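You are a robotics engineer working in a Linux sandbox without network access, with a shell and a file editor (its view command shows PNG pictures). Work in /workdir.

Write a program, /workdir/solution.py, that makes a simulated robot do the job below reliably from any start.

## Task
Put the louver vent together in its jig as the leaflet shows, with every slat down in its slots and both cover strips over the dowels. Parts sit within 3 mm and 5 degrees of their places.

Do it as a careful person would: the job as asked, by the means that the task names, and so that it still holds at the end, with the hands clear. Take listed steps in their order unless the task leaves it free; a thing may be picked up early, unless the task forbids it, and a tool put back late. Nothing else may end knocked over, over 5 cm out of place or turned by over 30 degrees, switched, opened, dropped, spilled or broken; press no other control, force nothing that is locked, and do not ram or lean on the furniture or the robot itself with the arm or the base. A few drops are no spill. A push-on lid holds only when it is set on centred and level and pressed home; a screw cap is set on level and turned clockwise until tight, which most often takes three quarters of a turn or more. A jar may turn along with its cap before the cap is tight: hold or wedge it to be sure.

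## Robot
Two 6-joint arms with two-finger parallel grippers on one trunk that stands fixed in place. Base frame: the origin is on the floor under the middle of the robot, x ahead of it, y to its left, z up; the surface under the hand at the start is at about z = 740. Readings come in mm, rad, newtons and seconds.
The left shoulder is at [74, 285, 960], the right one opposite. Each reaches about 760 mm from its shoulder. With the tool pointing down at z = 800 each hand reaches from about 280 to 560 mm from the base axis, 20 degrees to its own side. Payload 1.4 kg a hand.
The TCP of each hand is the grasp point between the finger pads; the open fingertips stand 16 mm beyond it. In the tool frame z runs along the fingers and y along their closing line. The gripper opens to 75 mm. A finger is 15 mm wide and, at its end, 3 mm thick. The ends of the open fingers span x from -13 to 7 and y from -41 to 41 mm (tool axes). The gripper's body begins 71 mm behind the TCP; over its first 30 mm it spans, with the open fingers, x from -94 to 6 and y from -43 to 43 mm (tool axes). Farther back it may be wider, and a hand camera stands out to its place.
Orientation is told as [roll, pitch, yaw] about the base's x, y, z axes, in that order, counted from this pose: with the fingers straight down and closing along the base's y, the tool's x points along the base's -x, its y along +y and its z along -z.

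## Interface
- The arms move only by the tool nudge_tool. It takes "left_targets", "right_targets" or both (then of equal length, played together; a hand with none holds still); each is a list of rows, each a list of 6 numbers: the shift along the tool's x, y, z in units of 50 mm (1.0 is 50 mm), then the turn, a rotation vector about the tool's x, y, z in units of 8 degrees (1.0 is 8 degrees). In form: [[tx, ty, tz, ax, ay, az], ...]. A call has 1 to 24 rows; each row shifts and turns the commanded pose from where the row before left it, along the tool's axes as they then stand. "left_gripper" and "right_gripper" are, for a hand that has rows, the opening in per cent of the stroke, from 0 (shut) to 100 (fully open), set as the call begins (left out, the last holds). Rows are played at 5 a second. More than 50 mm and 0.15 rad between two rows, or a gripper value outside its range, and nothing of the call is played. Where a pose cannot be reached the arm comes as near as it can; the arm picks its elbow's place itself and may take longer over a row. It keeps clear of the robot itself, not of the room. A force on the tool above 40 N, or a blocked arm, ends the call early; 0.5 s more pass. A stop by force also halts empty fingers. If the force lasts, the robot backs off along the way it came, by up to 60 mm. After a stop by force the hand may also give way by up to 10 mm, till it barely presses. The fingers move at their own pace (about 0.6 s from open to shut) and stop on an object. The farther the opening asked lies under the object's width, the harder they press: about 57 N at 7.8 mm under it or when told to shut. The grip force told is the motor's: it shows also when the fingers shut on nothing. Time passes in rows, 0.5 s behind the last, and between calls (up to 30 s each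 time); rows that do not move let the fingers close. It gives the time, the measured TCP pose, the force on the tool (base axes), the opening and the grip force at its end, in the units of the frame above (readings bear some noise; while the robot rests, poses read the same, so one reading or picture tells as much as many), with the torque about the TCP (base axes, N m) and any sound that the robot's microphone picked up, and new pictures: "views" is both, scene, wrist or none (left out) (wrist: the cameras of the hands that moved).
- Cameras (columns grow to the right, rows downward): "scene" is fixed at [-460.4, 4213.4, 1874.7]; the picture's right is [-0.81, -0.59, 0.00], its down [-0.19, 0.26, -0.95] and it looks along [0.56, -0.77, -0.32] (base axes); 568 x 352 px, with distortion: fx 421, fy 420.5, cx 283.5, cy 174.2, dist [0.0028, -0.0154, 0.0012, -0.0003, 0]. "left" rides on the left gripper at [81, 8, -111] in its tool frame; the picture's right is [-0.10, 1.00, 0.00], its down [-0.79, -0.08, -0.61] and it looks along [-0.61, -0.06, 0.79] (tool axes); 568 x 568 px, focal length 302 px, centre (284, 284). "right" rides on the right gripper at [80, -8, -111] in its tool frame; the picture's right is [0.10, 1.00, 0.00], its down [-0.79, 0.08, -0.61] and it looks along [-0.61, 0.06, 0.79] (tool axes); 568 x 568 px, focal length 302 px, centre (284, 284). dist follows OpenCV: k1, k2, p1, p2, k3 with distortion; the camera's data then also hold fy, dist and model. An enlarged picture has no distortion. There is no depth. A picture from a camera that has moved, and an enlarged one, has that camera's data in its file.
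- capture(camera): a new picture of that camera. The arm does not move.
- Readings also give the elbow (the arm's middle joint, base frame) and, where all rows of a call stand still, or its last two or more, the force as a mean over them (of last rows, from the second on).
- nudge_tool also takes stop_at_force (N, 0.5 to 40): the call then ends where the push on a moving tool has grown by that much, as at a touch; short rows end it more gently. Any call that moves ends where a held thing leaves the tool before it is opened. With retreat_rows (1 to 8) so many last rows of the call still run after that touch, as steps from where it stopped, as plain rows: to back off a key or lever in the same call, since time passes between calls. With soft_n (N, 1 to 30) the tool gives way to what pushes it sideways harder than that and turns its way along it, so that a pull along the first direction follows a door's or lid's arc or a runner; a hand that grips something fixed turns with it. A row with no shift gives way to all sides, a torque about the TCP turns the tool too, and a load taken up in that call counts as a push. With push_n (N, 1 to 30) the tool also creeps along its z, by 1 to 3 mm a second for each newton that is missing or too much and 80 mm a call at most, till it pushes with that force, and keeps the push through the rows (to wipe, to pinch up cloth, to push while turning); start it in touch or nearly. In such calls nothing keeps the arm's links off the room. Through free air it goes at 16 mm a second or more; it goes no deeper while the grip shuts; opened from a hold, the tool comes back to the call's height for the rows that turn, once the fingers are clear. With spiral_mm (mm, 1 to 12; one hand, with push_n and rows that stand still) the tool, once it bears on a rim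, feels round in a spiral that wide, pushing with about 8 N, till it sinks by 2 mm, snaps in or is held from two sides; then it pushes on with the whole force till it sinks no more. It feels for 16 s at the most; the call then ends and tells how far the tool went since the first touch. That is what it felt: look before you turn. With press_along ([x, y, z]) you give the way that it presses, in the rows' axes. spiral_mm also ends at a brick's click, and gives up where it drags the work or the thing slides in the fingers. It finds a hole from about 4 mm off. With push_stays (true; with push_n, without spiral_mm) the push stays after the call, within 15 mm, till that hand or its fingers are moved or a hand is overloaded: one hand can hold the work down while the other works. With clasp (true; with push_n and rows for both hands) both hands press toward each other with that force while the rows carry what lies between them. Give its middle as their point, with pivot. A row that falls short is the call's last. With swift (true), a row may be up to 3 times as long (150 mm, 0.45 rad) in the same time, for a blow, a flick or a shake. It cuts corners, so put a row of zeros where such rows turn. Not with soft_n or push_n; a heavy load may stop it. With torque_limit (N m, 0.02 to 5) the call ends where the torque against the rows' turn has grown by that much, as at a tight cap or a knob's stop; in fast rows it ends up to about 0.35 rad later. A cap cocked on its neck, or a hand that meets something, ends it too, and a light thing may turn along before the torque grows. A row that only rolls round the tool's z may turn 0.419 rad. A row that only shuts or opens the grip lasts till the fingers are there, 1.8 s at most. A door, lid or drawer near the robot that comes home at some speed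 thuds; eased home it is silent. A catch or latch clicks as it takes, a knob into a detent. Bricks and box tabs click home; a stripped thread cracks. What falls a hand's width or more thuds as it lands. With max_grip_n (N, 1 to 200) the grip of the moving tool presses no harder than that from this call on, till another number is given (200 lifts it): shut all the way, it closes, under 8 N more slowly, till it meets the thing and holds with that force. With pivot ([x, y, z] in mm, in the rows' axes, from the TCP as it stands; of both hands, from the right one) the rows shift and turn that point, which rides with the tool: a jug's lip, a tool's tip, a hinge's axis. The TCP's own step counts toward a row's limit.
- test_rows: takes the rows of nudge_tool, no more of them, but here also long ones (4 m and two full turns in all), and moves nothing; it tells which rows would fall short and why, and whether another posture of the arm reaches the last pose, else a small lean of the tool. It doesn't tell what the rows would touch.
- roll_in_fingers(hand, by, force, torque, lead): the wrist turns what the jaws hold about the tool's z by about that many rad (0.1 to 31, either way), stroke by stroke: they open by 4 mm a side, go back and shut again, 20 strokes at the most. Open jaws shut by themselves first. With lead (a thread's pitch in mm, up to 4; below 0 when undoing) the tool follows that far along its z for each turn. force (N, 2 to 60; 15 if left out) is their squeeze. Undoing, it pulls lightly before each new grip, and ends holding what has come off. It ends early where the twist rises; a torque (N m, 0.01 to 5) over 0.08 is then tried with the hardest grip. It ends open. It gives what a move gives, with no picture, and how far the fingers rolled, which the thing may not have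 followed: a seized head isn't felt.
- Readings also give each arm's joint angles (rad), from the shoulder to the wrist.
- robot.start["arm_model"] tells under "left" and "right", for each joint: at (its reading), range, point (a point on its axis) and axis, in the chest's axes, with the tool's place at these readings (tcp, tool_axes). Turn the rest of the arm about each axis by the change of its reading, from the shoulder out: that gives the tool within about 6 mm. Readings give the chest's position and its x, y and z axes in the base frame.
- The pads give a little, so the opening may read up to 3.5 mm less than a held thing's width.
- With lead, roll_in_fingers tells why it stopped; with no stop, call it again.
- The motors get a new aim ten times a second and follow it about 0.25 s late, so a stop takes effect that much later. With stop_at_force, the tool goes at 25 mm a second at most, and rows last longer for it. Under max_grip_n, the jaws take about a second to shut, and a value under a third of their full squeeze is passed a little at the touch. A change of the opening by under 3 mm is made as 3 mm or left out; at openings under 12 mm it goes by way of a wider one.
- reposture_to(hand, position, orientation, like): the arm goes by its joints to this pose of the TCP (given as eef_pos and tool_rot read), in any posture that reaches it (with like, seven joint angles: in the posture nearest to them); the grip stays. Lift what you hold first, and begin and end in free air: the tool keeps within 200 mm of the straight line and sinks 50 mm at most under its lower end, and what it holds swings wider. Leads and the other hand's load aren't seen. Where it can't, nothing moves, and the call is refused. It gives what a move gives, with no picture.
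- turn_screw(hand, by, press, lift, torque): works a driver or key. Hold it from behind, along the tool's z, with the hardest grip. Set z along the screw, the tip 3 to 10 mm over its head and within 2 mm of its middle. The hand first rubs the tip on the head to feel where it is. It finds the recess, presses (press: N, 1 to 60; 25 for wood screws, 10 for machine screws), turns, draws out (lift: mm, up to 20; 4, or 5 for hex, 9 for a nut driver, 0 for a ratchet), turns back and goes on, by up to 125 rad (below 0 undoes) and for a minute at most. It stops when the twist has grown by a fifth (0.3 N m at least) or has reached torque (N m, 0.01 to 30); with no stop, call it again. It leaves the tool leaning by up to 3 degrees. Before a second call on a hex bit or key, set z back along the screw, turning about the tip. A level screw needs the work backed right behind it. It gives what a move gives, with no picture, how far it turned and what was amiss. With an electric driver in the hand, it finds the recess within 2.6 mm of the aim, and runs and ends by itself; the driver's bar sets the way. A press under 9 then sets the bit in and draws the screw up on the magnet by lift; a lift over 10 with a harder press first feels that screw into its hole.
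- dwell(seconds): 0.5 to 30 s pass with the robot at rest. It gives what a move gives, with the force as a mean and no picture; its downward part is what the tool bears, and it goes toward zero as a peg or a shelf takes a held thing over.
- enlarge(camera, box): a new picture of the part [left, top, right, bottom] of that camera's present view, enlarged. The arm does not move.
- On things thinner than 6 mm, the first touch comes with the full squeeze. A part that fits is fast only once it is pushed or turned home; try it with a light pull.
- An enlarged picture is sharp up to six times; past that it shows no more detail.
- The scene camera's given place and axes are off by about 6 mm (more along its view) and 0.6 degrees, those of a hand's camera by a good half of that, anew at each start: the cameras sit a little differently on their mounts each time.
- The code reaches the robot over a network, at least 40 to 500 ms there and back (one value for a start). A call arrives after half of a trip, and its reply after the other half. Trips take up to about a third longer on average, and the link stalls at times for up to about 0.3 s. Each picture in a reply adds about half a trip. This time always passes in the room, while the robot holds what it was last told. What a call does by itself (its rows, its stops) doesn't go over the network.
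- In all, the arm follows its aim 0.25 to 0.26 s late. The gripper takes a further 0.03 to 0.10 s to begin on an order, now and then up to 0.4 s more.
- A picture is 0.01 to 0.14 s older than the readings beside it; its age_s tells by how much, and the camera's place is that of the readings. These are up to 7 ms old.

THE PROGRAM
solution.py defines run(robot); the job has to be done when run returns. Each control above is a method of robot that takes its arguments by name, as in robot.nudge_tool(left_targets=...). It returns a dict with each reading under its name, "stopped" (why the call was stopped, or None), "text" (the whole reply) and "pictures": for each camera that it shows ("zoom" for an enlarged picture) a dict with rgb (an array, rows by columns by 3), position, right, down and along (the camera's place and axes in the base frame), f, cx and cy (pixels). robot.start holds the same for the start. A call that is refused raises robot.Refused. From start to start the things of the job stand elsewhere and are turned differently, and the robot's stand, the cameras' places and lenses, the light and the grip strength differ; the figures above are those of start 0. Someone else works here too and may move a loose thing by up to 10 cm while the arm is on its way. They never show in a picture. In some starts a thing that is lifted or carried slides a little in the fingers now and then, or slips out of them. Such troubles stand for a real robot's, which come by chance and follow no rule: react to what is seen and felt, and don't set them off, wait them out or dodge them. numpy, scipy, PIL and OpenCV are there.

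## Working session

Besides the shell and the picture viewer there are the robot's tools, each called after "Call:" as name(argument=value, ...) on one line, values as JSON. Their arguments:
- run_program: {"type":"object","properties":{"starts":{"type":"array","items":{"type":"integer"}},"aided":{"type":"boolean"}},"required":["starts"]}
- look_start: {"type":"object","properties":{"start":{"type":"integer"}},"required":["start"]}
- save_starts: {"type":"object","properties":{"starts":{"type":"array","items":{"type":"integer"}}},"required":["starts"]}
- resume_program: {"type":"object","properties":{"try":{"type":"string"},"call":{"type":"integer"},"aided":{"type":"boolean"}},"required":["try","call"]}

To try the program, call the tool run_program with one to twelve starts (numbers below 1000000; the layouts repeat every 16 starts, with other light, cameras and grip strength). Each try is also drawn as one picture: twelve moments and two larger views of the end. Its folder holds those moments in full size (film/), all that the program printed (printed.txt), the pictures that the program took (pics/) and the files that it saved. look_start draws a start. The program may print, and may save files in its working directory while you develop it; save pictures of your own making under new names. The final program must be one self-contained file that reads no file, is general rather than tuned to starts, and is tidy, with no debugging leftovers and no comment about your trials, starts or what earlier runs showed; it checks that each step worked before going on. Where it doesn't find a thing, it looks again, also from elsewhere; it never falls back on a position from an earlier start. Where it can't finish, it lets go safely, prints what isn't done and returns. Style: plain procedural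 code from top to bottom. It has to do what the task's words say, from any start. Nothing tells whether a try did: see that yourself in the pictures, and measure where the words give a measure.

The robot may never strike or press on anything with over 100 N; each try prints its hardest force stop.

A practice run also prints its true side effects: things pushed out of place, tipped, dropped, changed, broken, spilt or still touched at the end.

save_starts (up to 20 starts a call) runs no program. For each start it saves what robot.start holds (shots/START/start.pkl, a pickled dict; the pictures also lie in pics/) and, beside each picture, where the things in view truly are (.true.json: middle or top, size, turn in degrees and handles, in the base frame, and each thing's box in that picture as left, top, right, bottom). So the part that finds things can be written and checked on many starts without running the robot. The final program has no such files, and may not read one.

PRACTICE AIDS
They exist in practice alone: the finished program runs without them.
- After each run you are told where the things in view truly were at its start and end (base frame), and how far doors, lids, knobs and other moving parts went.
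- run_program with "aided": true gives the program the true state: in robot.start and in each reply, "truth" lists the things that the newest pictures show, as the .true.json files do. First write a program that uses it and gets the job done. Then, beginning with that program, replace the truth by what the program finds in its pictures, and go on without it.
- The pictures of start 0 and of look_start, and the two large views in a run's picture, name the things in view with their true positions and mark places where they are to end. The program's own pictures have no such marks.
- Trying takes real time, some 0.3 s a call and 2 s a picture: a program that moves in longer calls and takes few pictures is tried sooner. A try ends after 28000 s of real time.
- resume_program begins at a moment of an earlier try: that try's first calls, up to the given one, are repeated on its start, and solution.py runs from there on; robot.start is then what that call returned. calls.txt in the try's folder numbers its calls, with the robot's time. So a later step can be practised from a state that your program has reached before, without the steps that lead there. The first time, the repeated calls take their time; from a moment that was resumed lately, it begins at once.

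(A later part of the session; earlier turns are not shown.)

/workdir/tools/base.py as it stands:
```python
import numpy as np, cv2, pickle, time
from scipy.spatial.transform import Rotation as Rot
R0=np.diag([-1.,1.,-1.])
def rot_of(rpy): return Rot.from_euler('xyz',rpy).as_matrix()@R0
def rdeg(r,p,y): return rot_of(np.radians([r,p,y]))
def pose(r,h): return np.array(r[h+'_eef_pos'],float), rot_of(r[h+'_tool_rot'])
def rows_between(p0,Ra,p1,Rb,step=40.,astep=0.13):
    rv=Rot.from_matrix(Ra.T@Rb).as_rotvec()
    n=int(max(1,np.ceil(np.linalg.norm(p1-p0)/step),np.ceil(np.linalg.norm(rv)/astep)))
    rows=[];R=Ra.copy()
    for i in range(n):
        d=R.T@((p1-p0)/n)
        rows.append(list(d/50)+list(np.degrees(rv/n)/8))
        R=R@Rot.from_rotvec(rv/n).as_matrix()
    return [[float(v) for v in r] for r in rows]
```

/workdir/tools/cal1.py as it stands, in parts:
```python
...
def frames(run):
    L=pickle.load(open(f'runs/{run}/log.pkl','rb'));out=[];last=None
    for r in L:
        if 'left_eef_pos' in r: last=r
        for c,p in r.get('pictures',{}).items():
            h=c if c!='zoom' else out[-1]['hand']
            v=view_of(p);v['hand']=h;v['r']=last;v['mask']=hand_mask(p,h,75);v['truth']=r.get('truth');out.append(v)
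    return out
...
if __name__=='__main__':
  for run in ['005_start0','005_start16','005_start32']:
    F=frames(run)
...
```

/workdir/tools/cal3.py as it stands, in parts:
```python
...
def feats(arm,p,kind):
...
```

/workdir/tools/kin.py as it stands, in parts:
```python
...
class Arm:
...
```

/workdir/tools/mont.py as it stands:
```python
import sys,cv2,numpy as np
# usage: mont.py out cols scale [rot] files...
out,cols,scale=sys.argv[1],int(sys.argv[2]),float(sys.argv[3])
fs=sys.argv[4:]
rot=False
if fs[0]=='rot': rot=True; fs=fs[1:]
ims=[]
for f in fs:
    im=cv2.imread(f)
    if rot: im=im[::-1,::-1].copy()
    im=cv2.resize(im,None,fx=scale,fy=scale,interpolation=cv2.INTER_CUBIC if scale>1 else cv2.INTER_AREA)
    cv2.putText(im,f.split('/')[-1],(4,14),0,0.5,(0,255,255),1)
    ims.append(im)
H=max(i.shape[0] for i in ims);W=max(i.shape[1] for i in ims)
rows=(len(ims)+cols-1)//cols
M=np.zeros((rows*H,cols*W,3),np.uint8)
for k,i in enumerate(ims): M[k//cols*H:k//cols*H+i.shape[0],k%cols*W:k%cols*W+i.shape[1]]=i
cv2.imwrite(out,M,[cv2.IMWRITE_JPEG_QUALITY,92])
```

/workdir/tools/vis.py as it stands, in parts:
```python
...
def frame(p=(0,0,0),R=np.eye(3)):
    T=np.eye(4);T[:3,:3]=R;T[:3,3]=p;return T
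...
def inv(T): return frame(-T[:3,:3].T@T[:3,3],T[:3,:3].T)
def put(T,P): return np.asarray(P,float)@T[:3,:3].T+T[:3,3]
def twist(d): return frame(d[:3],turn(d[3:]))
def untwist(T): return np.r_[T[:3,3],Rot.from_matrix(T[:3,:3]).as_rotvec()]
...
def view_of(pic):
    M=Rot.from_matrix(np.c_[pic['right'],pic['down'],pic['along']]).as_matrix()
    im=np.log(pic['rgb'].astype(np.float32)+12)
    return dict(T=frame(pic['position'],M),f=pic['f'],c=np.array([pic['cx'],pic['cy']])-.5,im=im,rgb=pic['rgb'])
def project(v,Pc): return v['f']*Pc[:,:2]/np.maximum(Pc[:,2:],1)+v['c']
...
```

Call:
run_program(starts=[16])

```text
start 16: the program ran to its end; ended at 205 s after 158 calls; force stops 0; side effects: none; picture: runs/006_start16/film.png
truly, at the start (base frame, mm): slotted stile middle [470.0, 347.0, 759.0], turned 6.0 degrees; short rail middle [579.0, -222.0, 759.0], turned -93.0 degrees; cover strip middle [470.0, 503.0, 746.0], turned 0.0 degrees; slotted stile middle [518.0, 438.0, 759.0], turned -3.0 degrees; short rail middle [713.0, -287.0, 759.0], turned 75.0 degrees; cover strip middle [543.0, 595.0, 746.0], turned -9.0 degrees; louver slat middle [311.0, -199.0, 766.0], turned -179.0 degrees; louver slat middle [339.0, -195.0, 766.0], turned -179.0 degrees; louver slat middle [367.0, -192.0, 766.0], turned -179.0 degrees; louver slat middle [395.0, -189.0, 766.0], turned -179.0 degrees; louver slat middle [423.0, -186.0, 766.0], turned -179.0 degrees; louver slat middle [450.0, -182.0, 766.0], turned -179.0 degrees; louver slat middle [478.0, -179.0, 766.0], turned -179.0 degrees; louver slat middle [506.0, -176.0, 766.0], turned -179.0 degrees; dowel middle [350.0, -348.0, 774.0], turned -123.0 degrees; dowel middle [388.0, -373.0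, 774.0], turned -123.0 degrees
truly, at the end (base frame, mm): slotted stile middle [470.0, 347.0, 759.0], turned 6.0 degrees; short rail middle [579.0, -222.0, 759.0], turned -93.0 degrees; cover strip middle [470.0, 503.0, 746.0], turned 0.0 degrees; slotted stile middle [518.0, 438.0, 759.0], turned -3.0 degrees; short rail middle [713.0, -287.0, 759.0], turned 75.0 degrees; cover strip middle [543.0, 595.0, 746.0], turned -9.0 degrees; louver slat middle [311.0, -199.0, 766.0], turned -179.0 degrees; louver slat middle [339.0, -195.0, 766.0], turned -179.0 degrees; louver slat middle [367.0, -192.0, 766.0], turned -179.0 degrees; louver slat middle [395.0, -189.0, 766.0], turned -179.0 degrees; louver slat middle [423.0, -186.0, 766.0], turned -179.0 degrees; louver slat middle [450.0, -182.0, 766.0], turned -179.0 degrees; louver slat middle [478.0, -179.0, 766.0], turned -179.0 degrees; louver slat middle [506.0, -176.0, 766.0], turned -179.0 degrees; dowel middle [350.0, -348.0, 774.0], turned -123.0 degrees; dowel middle [388.0, -373.0, 774.0], turned -123.0 degrees
/workdir/runs/006_start16 True 2
axis 0 [-0.2, -1.6, -2.6, -3.8, -5.4, -6.6, -7.4, -6.9, -5.7, -4.1, -3.2, -1.5, -1.5, 0.6, 1.7, 2.3, 3.3, 4.2, 5.4, 5.9, 6.8, 6.6, 5.6, 5.5, 3.2, 2.7, 0.4, 0.3]
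axis 1 [0.8, 0.8, 1.8, 2.3, 4.4, 4.7, 5.9, 5.5, 5.4, 4.7, 4.3, 2.8, 1.6, -0.1, -0.7, -2.4, -2.9, -4.2, -4.0, -5.9, -6.8, -6.3, -6.4, -5.1, -5.1, -3.5, -2.6, -1.4]
axis 2 [-0.3, -0.3, -1.3, -1.5, -1.9, -3.5, -4.6, -4.6, -4.8, -4.0, -3.7, -2.7, -2.7, -2.3, -1.5, 0.5, 1.4, 2.3, 3.2, 4.0, 5.1, 5.2, 5.1, 4.9, 4.6, 4.4, 4.3, 3.1]
dither 0 [1.3  0.57 1.71 0.13 0.35 0.05]
dither 6 [0.53 0.4  0.61 0.   0.1  0.06]
dither 12 [0.47 0.6  0.97 0.05 0.14 0.06]
[420.6, 130.3, 779.6] [-0.007, 0.012, 0.002] [-0.91, 0.35, 0.4] None
[421.4, 129.8, 775.8] [-0.007, 0.011, 0.002] [-0.01, 0.39, 0.26] None
[421.1, 129.9, 772.2] [-0.007, 0.009, 0.002] [-0.02, -0.15, 0.13] None
[421.2, 130.2, 771.5] [-0.007, 0.011, 0.002] [-0.79, 0.6, 2.58] None
[421.2, 130.0, 771.3] [-0.007, 0.009, 0.002] [-0.76, 0.46, 3.86] None
[421.2, 129.9, 771.0] [-0.007, 0.009, 0.002] [-1.05, 0.34, 5.56] None
[421.2, 129.8, 770.7] [-0.007, 0.012, 0.002] [-1.7, 0.84, 6.44] None
[421.2, 129.8, 770.5] [-0.008, 0.014, 0.002] [-1.24, 1.13, 8.42] None
[421.0, 129.4, 770.2] [-0.007, 0.014, 0.0] [-1.91, 1.23, 10.34] None
[421.0, 129.5, 769.9] [-0.008, 0.014, 0.002] [-1.36, 1.02, 11.49] None
[420.9, 129.5, 769.6] [-0.01, 0.016, 0.002] [-1.69, 1.51, 14.02] None
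[420.9, 129.5, 769.5] [-0.01, 0.016, 0.002] [-1.95, 1.65, 14.94] None
[420.8, 129.3, 769.4] [-0.011, 0.017, 0.002] [-2.3, 2.2, 16.12] None
[420.6, 128.8, 769.2] [-0.014, 0.021, 0.0] [-2.35, 2.1, 18.05] None
[420.8, 129.7, 769.1] [-0.019, 0.023, 0.002] [-1.06, 1.3, 17.57] None
[421.1, 130.4, 769.0] [-0.028, 0.024, 0.003] [-1.14, 0.87, 18.17] None
[421.5, 131.8, 768.7] [-0.039, 0.023, 0.003] [-0.56, 0.56, 18.88] None
[421.4, 132.2, 768.6] [-0.049, 0.023, 0.004] [-0.79, -0.02, 18.47] None
[421.3, 132.5, 768.3] [-0.058, 0.025, 0.004] [-1.44, -0.01, 17.68] None
[421.3, 132.9, 768.2] [-0.068, 0.025, 0.004] [-1.11, -0.67, 17.89] None
```

```bash
cd /workdir
P=runs/006_start16/pics; ls $P | grep png | tr '\n' ' '; F=($(ls $P/*.png | tail -n +4)); python3 tools/mont.py view/a.jpg 4 .85 rot ${F[0]} ${F[1]} ${F[2]} ${F[5]} ${F[6]} ${F[8]} ${F[9]} ${F[11]} ${F[13]} ${F[14]} ${F[15]} ${F[16]}
```

```text
000_left.png 000_right.png 000_scene.png 002_left.png 005_left.png 008_left.png 010_left.png 012_left.png 013_zoom.png 014_zoom.png 015_left.png 016_zoom.png 017_zoom.png 018_right.png 020_zoom.png 021_right.png 022_zoom.png 023_right.png 025_right.png 026_right.png 
```

View /workdir/view/a.jpg

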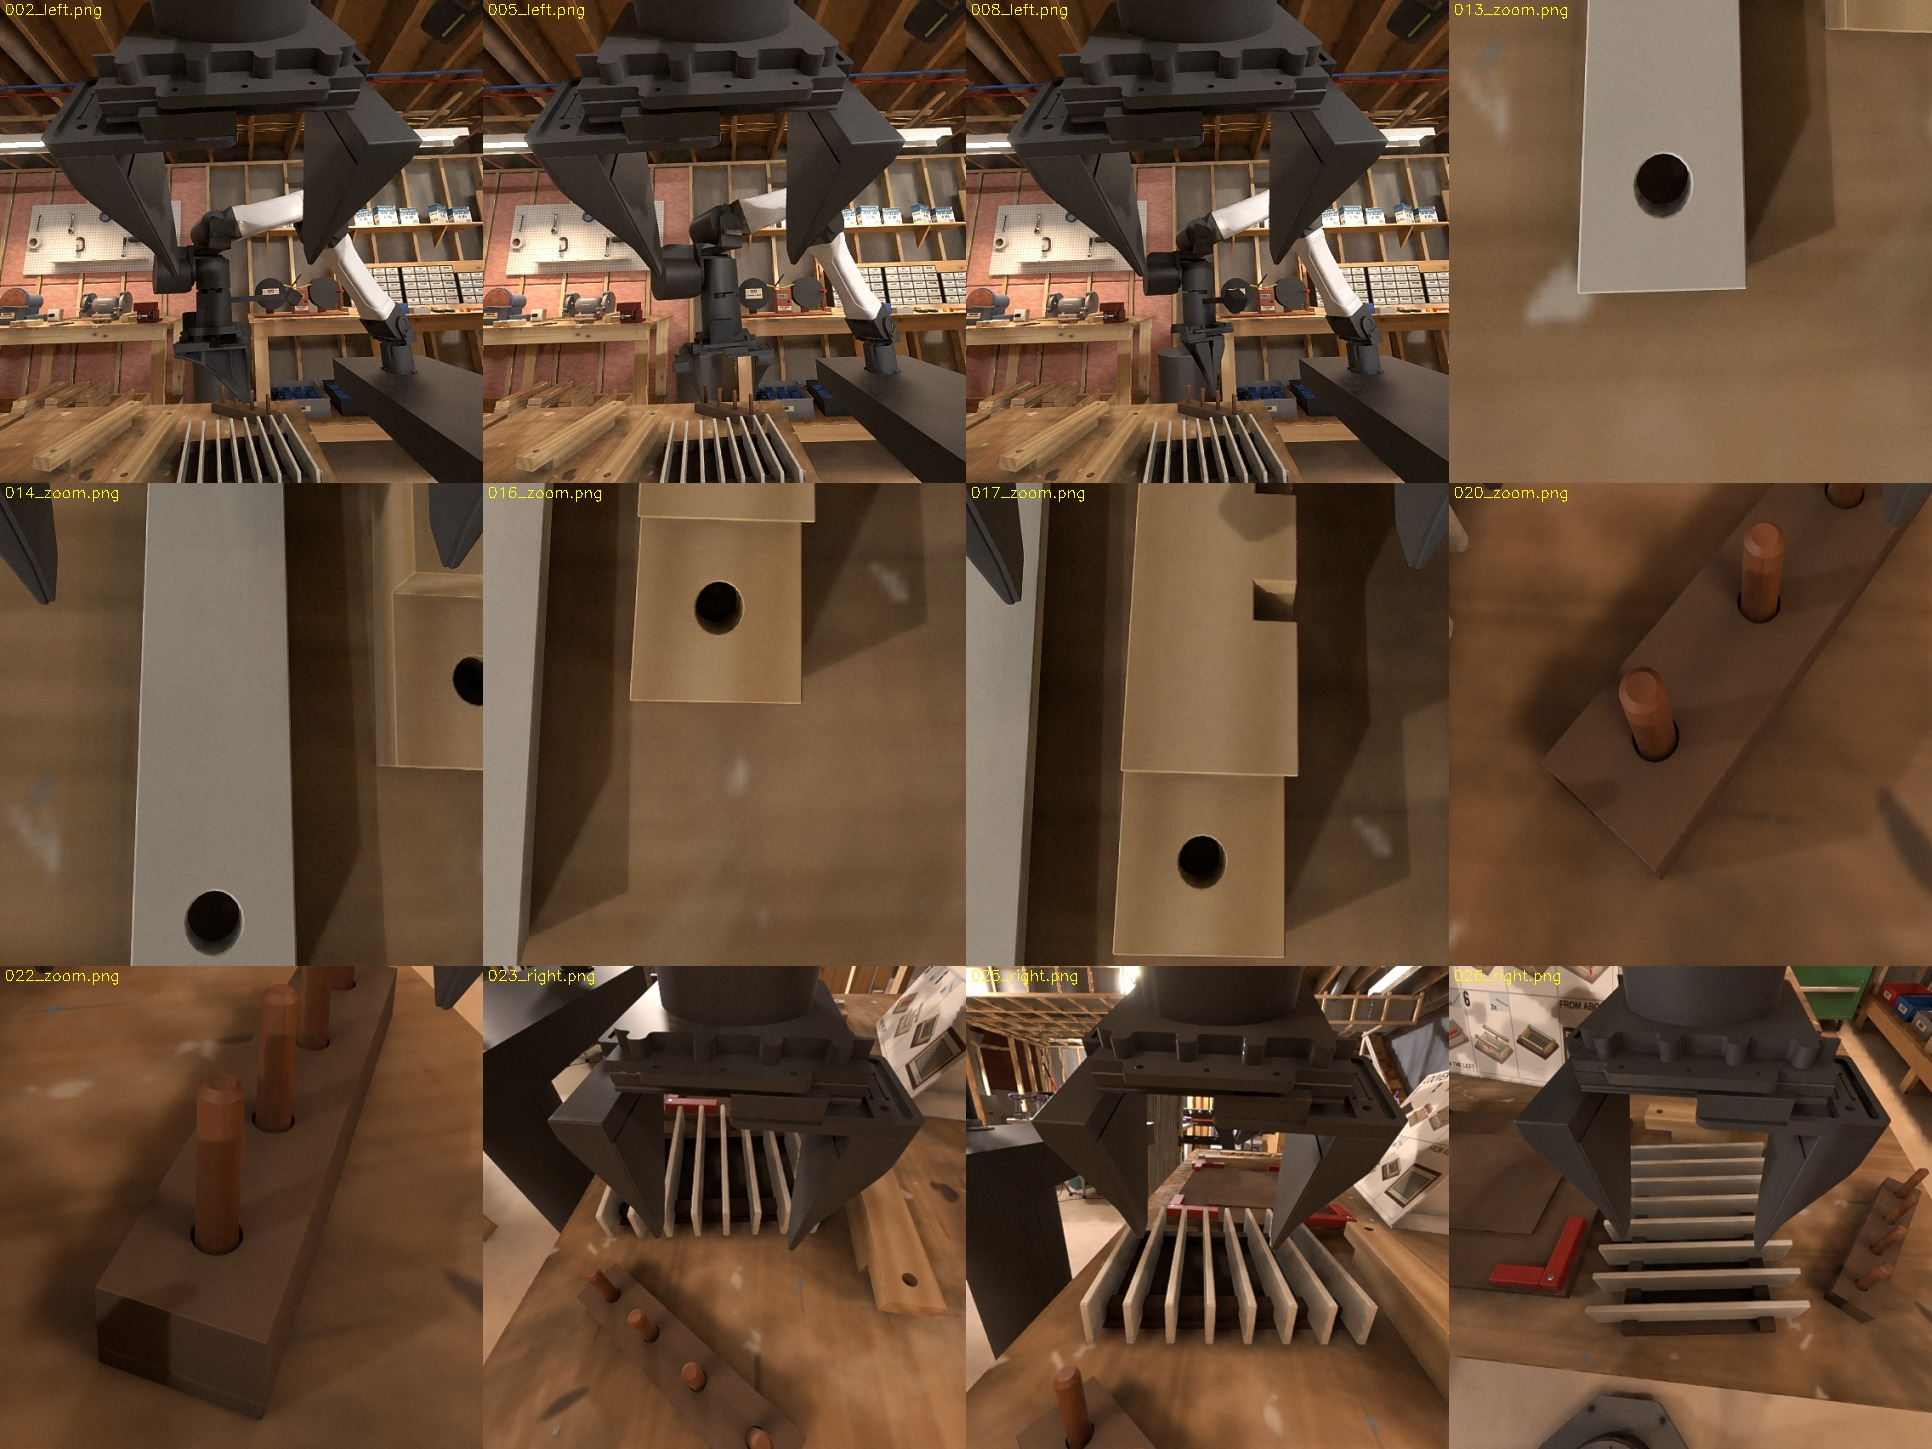

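```bash
cd /workdir; export OMP_NUM_THREADS=1 OPENBLAS_NUM_THREADS=1; cat > /tmp/t.py <<'EOF'
import sys,json; sys.path.insert(0,'tools')
from cal1 import *
import cal3
from kin import *
P=cal3.P;arm=Arm(cal3.st,'left')
good=[p for p in P if p['hand']=='left' and p['sup']>.6]
X=[];Y=[]
for p in good: x,s=cal3.feats(arm,p,'gb');X.append(x);Y.append(untwist(inv(p['T'])@p['Tc']))
w=np.tile([1,1,1,250,250,250],len(good));X=np.vstack(X)*s*w[:,None];Y=np.concatenate(Y)*w
th=np.linalg.solve(X.T@X+np.eye(len(s)),X.T@Y)*s
L=pickle.load(open('runs/006_start16/log.pkl','rb'));o=[]
q=L[1]['left_joint angles']
for r in L[1:6]:
    if not r['pictures']: continue
    v=view_of(r['pictures']['left']);Tc=v['T']@twist(cal3.feats(arm,dict(q=q,T=v['T'],run='005_start16'),'gb')[0]@th)
    a,b=np.meshgrid(np.arange(540,240,-.5),np.arange(1200,860,-.5))
    uv=project(v,put(inv(Tc),np.c_[a.ravel(),np.full(a.size,-100-(44 if len(o)==1 else 0)*-1),b.ravel()])).reshape(a.shape+(2,)).astype(np.float32)
    im=cv2.remap(v['rgb'][...,::-1].copy(),uv[...,0],uv[...,1],cv2.INTER_CUBIC);im=(255*(im/255)**.55).astype(np.uint8)
    for x in range(540,240,-20): cv2.putText(im,str(x),((540-x)*2-10,675),0,.35,(0,255,0));[cv2.circle(im,((540-x)*2,(1200-z)*2),1,(0,255,0),-1) for z in range(1200,860,-20)]
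    for z in range(1200,860,-20): cv2.putText(im,str(z),(0,(1200-z)*2),0,.35,(0,255,0))
    o.append(im)
cv2.imwrite('view/a.jpg',np.hstack(o))
def ray(u,vv): return Tc[:3,:3]@np.r_[(np.array([567-u,567-vv])-v['c'])/v['f'],1]
for u,vv in ((335/.85,357/.85),(483/.85,447/.85),(333/.85,380/.85),(455/.85,482/.85),(400/.85,373/.85)):
    d=ray(u,vv);print([np.round(Tc[:3,3]+d*(x-Tc[0,3])/d[0]).tolist() for x in (60,100,120,140)])
EOF
python3 /tmp/t.py
```

```text
[[60.0, -721.0, 790.0], [100.0, -598.0, 818.0], [120.0, -536.0, 832.0], [140.0, -475.0, 846.0]]
[[60.0, -104.0, 804.0], [100.0, -54.0, 831.0], [120.0, -28.0, 844.0], [140.0, -3.0, 857.0]]
[[60.0, -773.0, 695.0], [100.0, -643.0, 734.0], [120.0, -579.0, 754.0], [140.0, -514.0, 774.0]]
[[60.0, -176.0, 717.0], [100.0, -117.0, 754.0], [120.0, -88.0, 772.0], [140.0, -58.0, 791.0]]
[[60.0, -293.0, 851.0], [100.0, -220.0, 872.0], [120.0, -184.0, 883.0], [140.0, -147.0, 893.0]]
```

View /workdir/view/a.jpg

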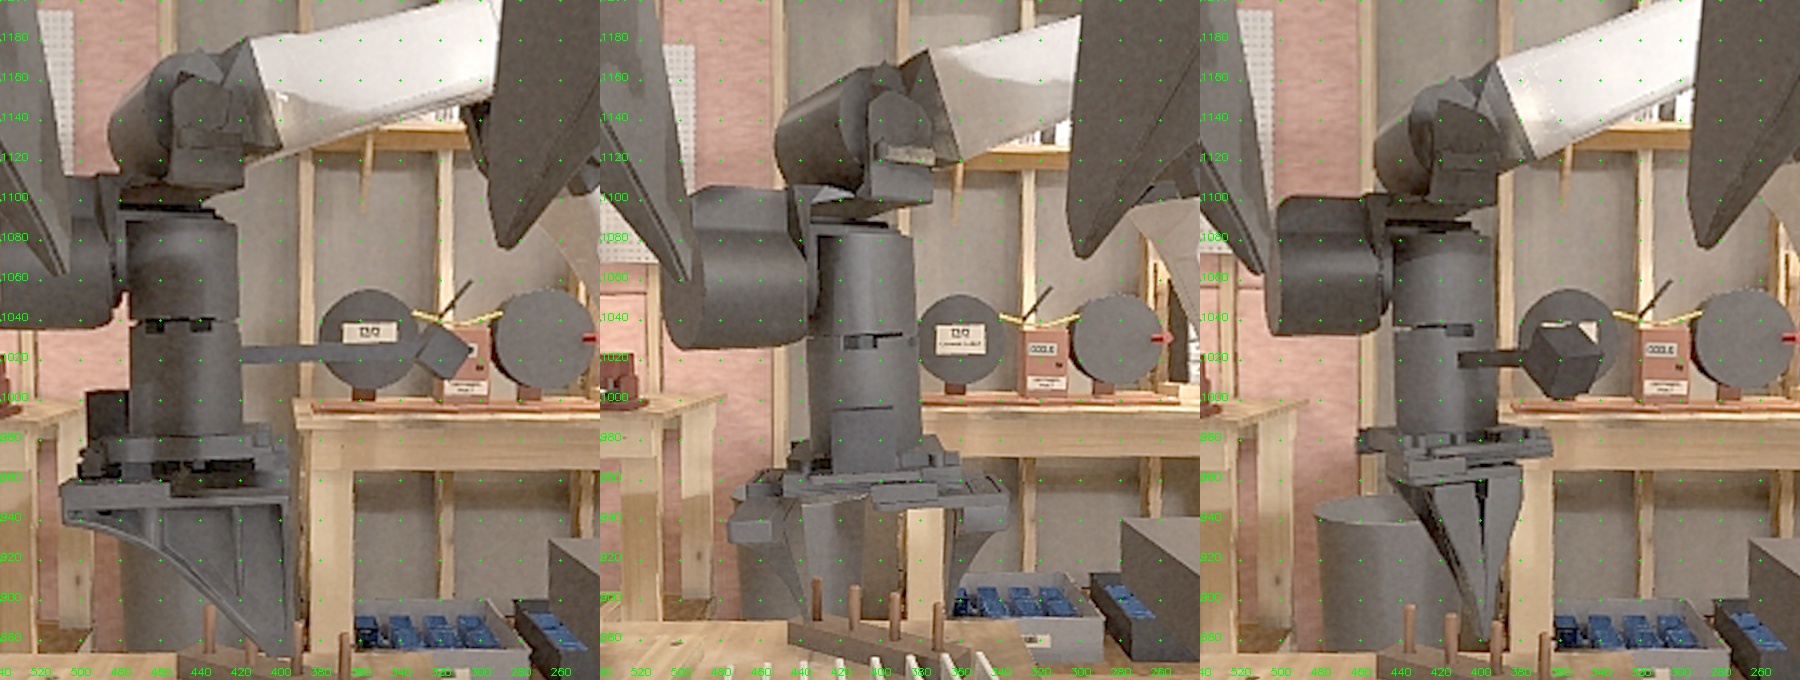

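```bash
cd /workdir
export OMP_NUM_THREADS=1 OPENBLAS_NUM_THREADS=1; cat > /tmp/t.py <<'EOF'
import sys,json; sys.path.insert(0,'tools')
from cal1 import *
from kin import pose
rowsA=[];rowsC=[]
for run in ['005_start0','005_start16','005_start32']:
    F=frames(run);o1=[];o2=[]
    for k in (38,42,67,71):
        v=F[k];h=v['hand'];Tt=frame(*pose(v['r'],h));M=inv(Tt)@v['T'];w=v['r'][h+'_width']
        def rect(P):
            uv=project(v,put(inv(M),P.reshape(-1,3))).reshape(P.shape[:2]+(2,)).astype(np.float32)
            im=cv2.remap(v['rgb'][...,::-1].copy(),uv[...,0],uv[...,1],cv2.INTER_CUBIC);im=(255*(im/255)**.6).astype(np.uint8);im[::40,::40]=(0,255,0);im[1::40,::40]=(0,255,0);return im
        if w>50:
            y,z=np.meshgrid(np.arange(-70,70,.25),np.arange(30,-50,-.25));o1.append(rect(np.stack([0*y+7,y,z],-1)))
        else:
            y,z=np.meshgrid(np.arange(-40,40,.25),np.arange(30,-50,-.25));o1.append(rect(np.stack([0*y+7,y,z],-1)))
        print(run,h,w,M[:3,3].round(1),np.degrees(Rot.from_matrix(M[:3,:3]).as_rotvec()).round(2))
    rowsA.append(np.hstack(o1))
cv2.imwrite('view/a.jpg',np.vstack(rowsA))
EOF
python3 /tmp/t.py | head -12 | awk 'NR%2==1'
```

```text
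005_start0 left 75.1 [  80.1    7.6 -109.4] [-28.58 -31.43  91.73]
005_start0 right 75.1 [  80.5   -8.3 -110.8] [-30.68 -27.72  81.05]
005_start16 left 74.9 [  80.3    8.6 -109.8] [-28.47 -31.37  91.84]
005_start16 right 74.9 [  80.6   -8.3 -110.8] [-30.63 -27.73  81.13]
005_start32 left 75.0 [  81.7    7.5 -111.5] [-28.5  -31.34  91.69]
005_start32 right 75.0 [  80.3   -7.9 -111.1] [-30.6  -27.71  81.05]
```

View /workdir/view/a.jpg

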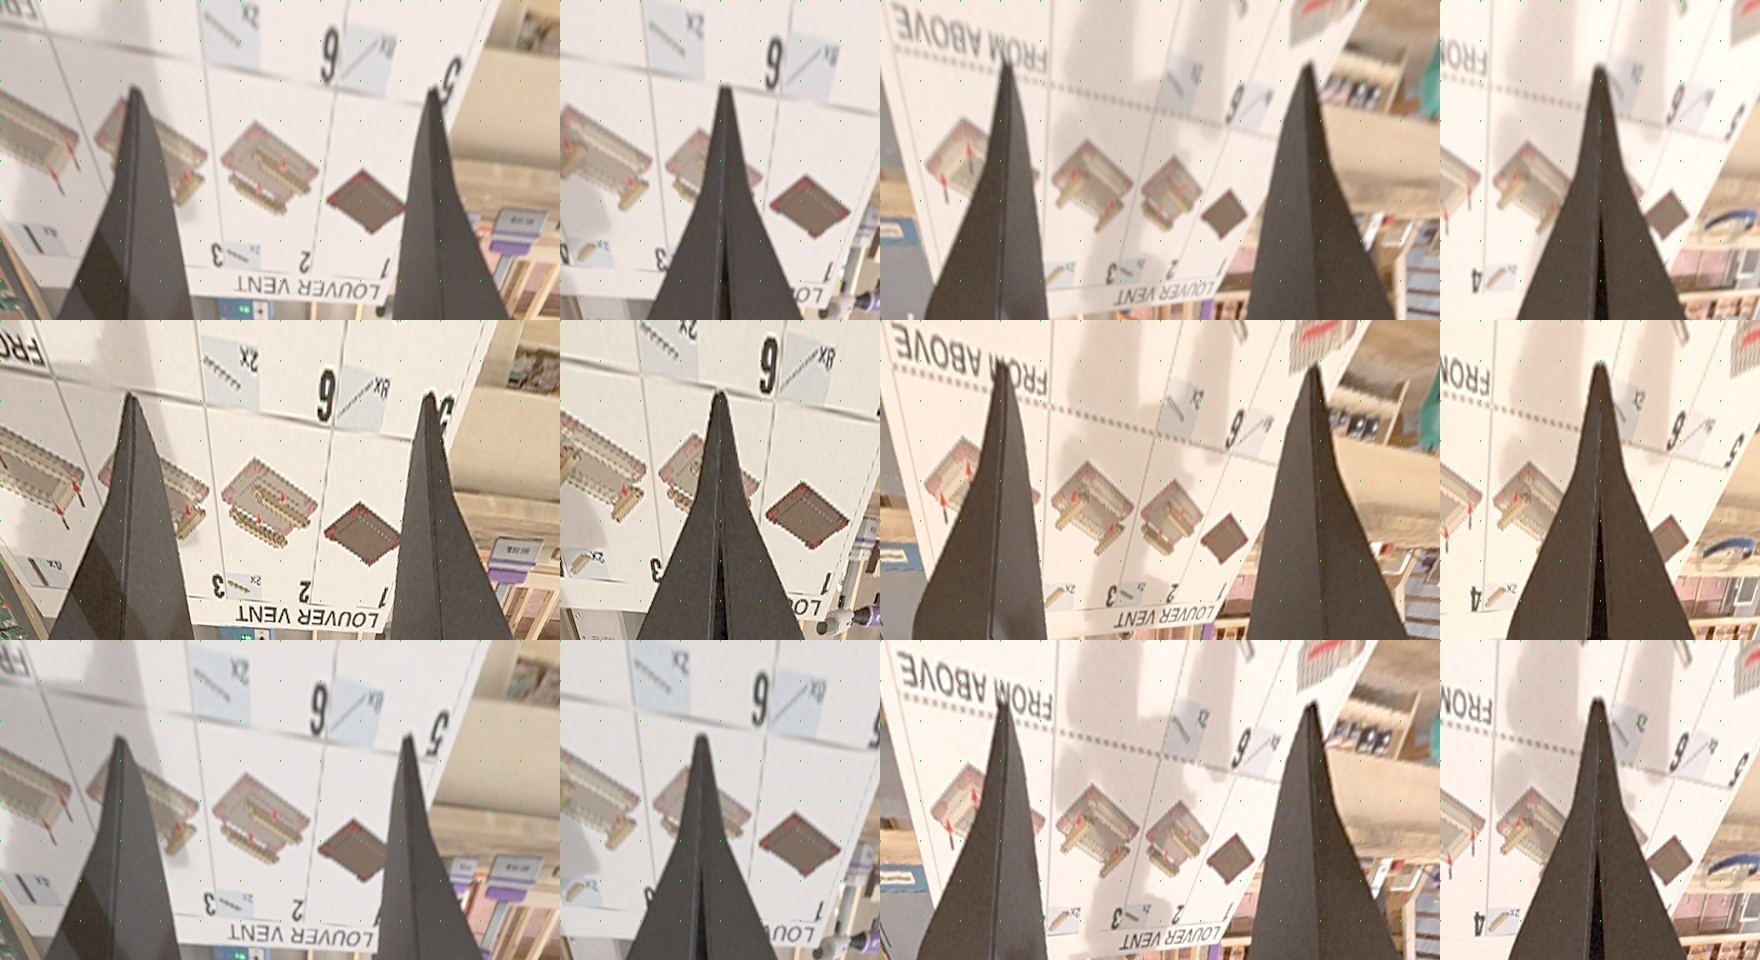

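```bash
cd /workdir; ls; ls tools runs; wc -l tools/*.py
```

```text
pics
runs
shots
solution.py
start0
tools
view
runs:
002_start1
003_start0
004_start0
005_start0
005_start16
005_start32
006_start16

tools:
G.json
aik.py
base.py
cal1.py
cal2.pkl
cal2.py
cal3.py
jigs.pkl
kin.py
mont.py
poses.pkl
vis.py
   30 tools/aik.py
   15 tools/base.py
   46 tools/cal1.py
   72 tools/cal2.py
   41 tools/cal3.py
   35 tools/kin.py
   18 tools/mont.py
  161 tools/vis.py
  418 total
```

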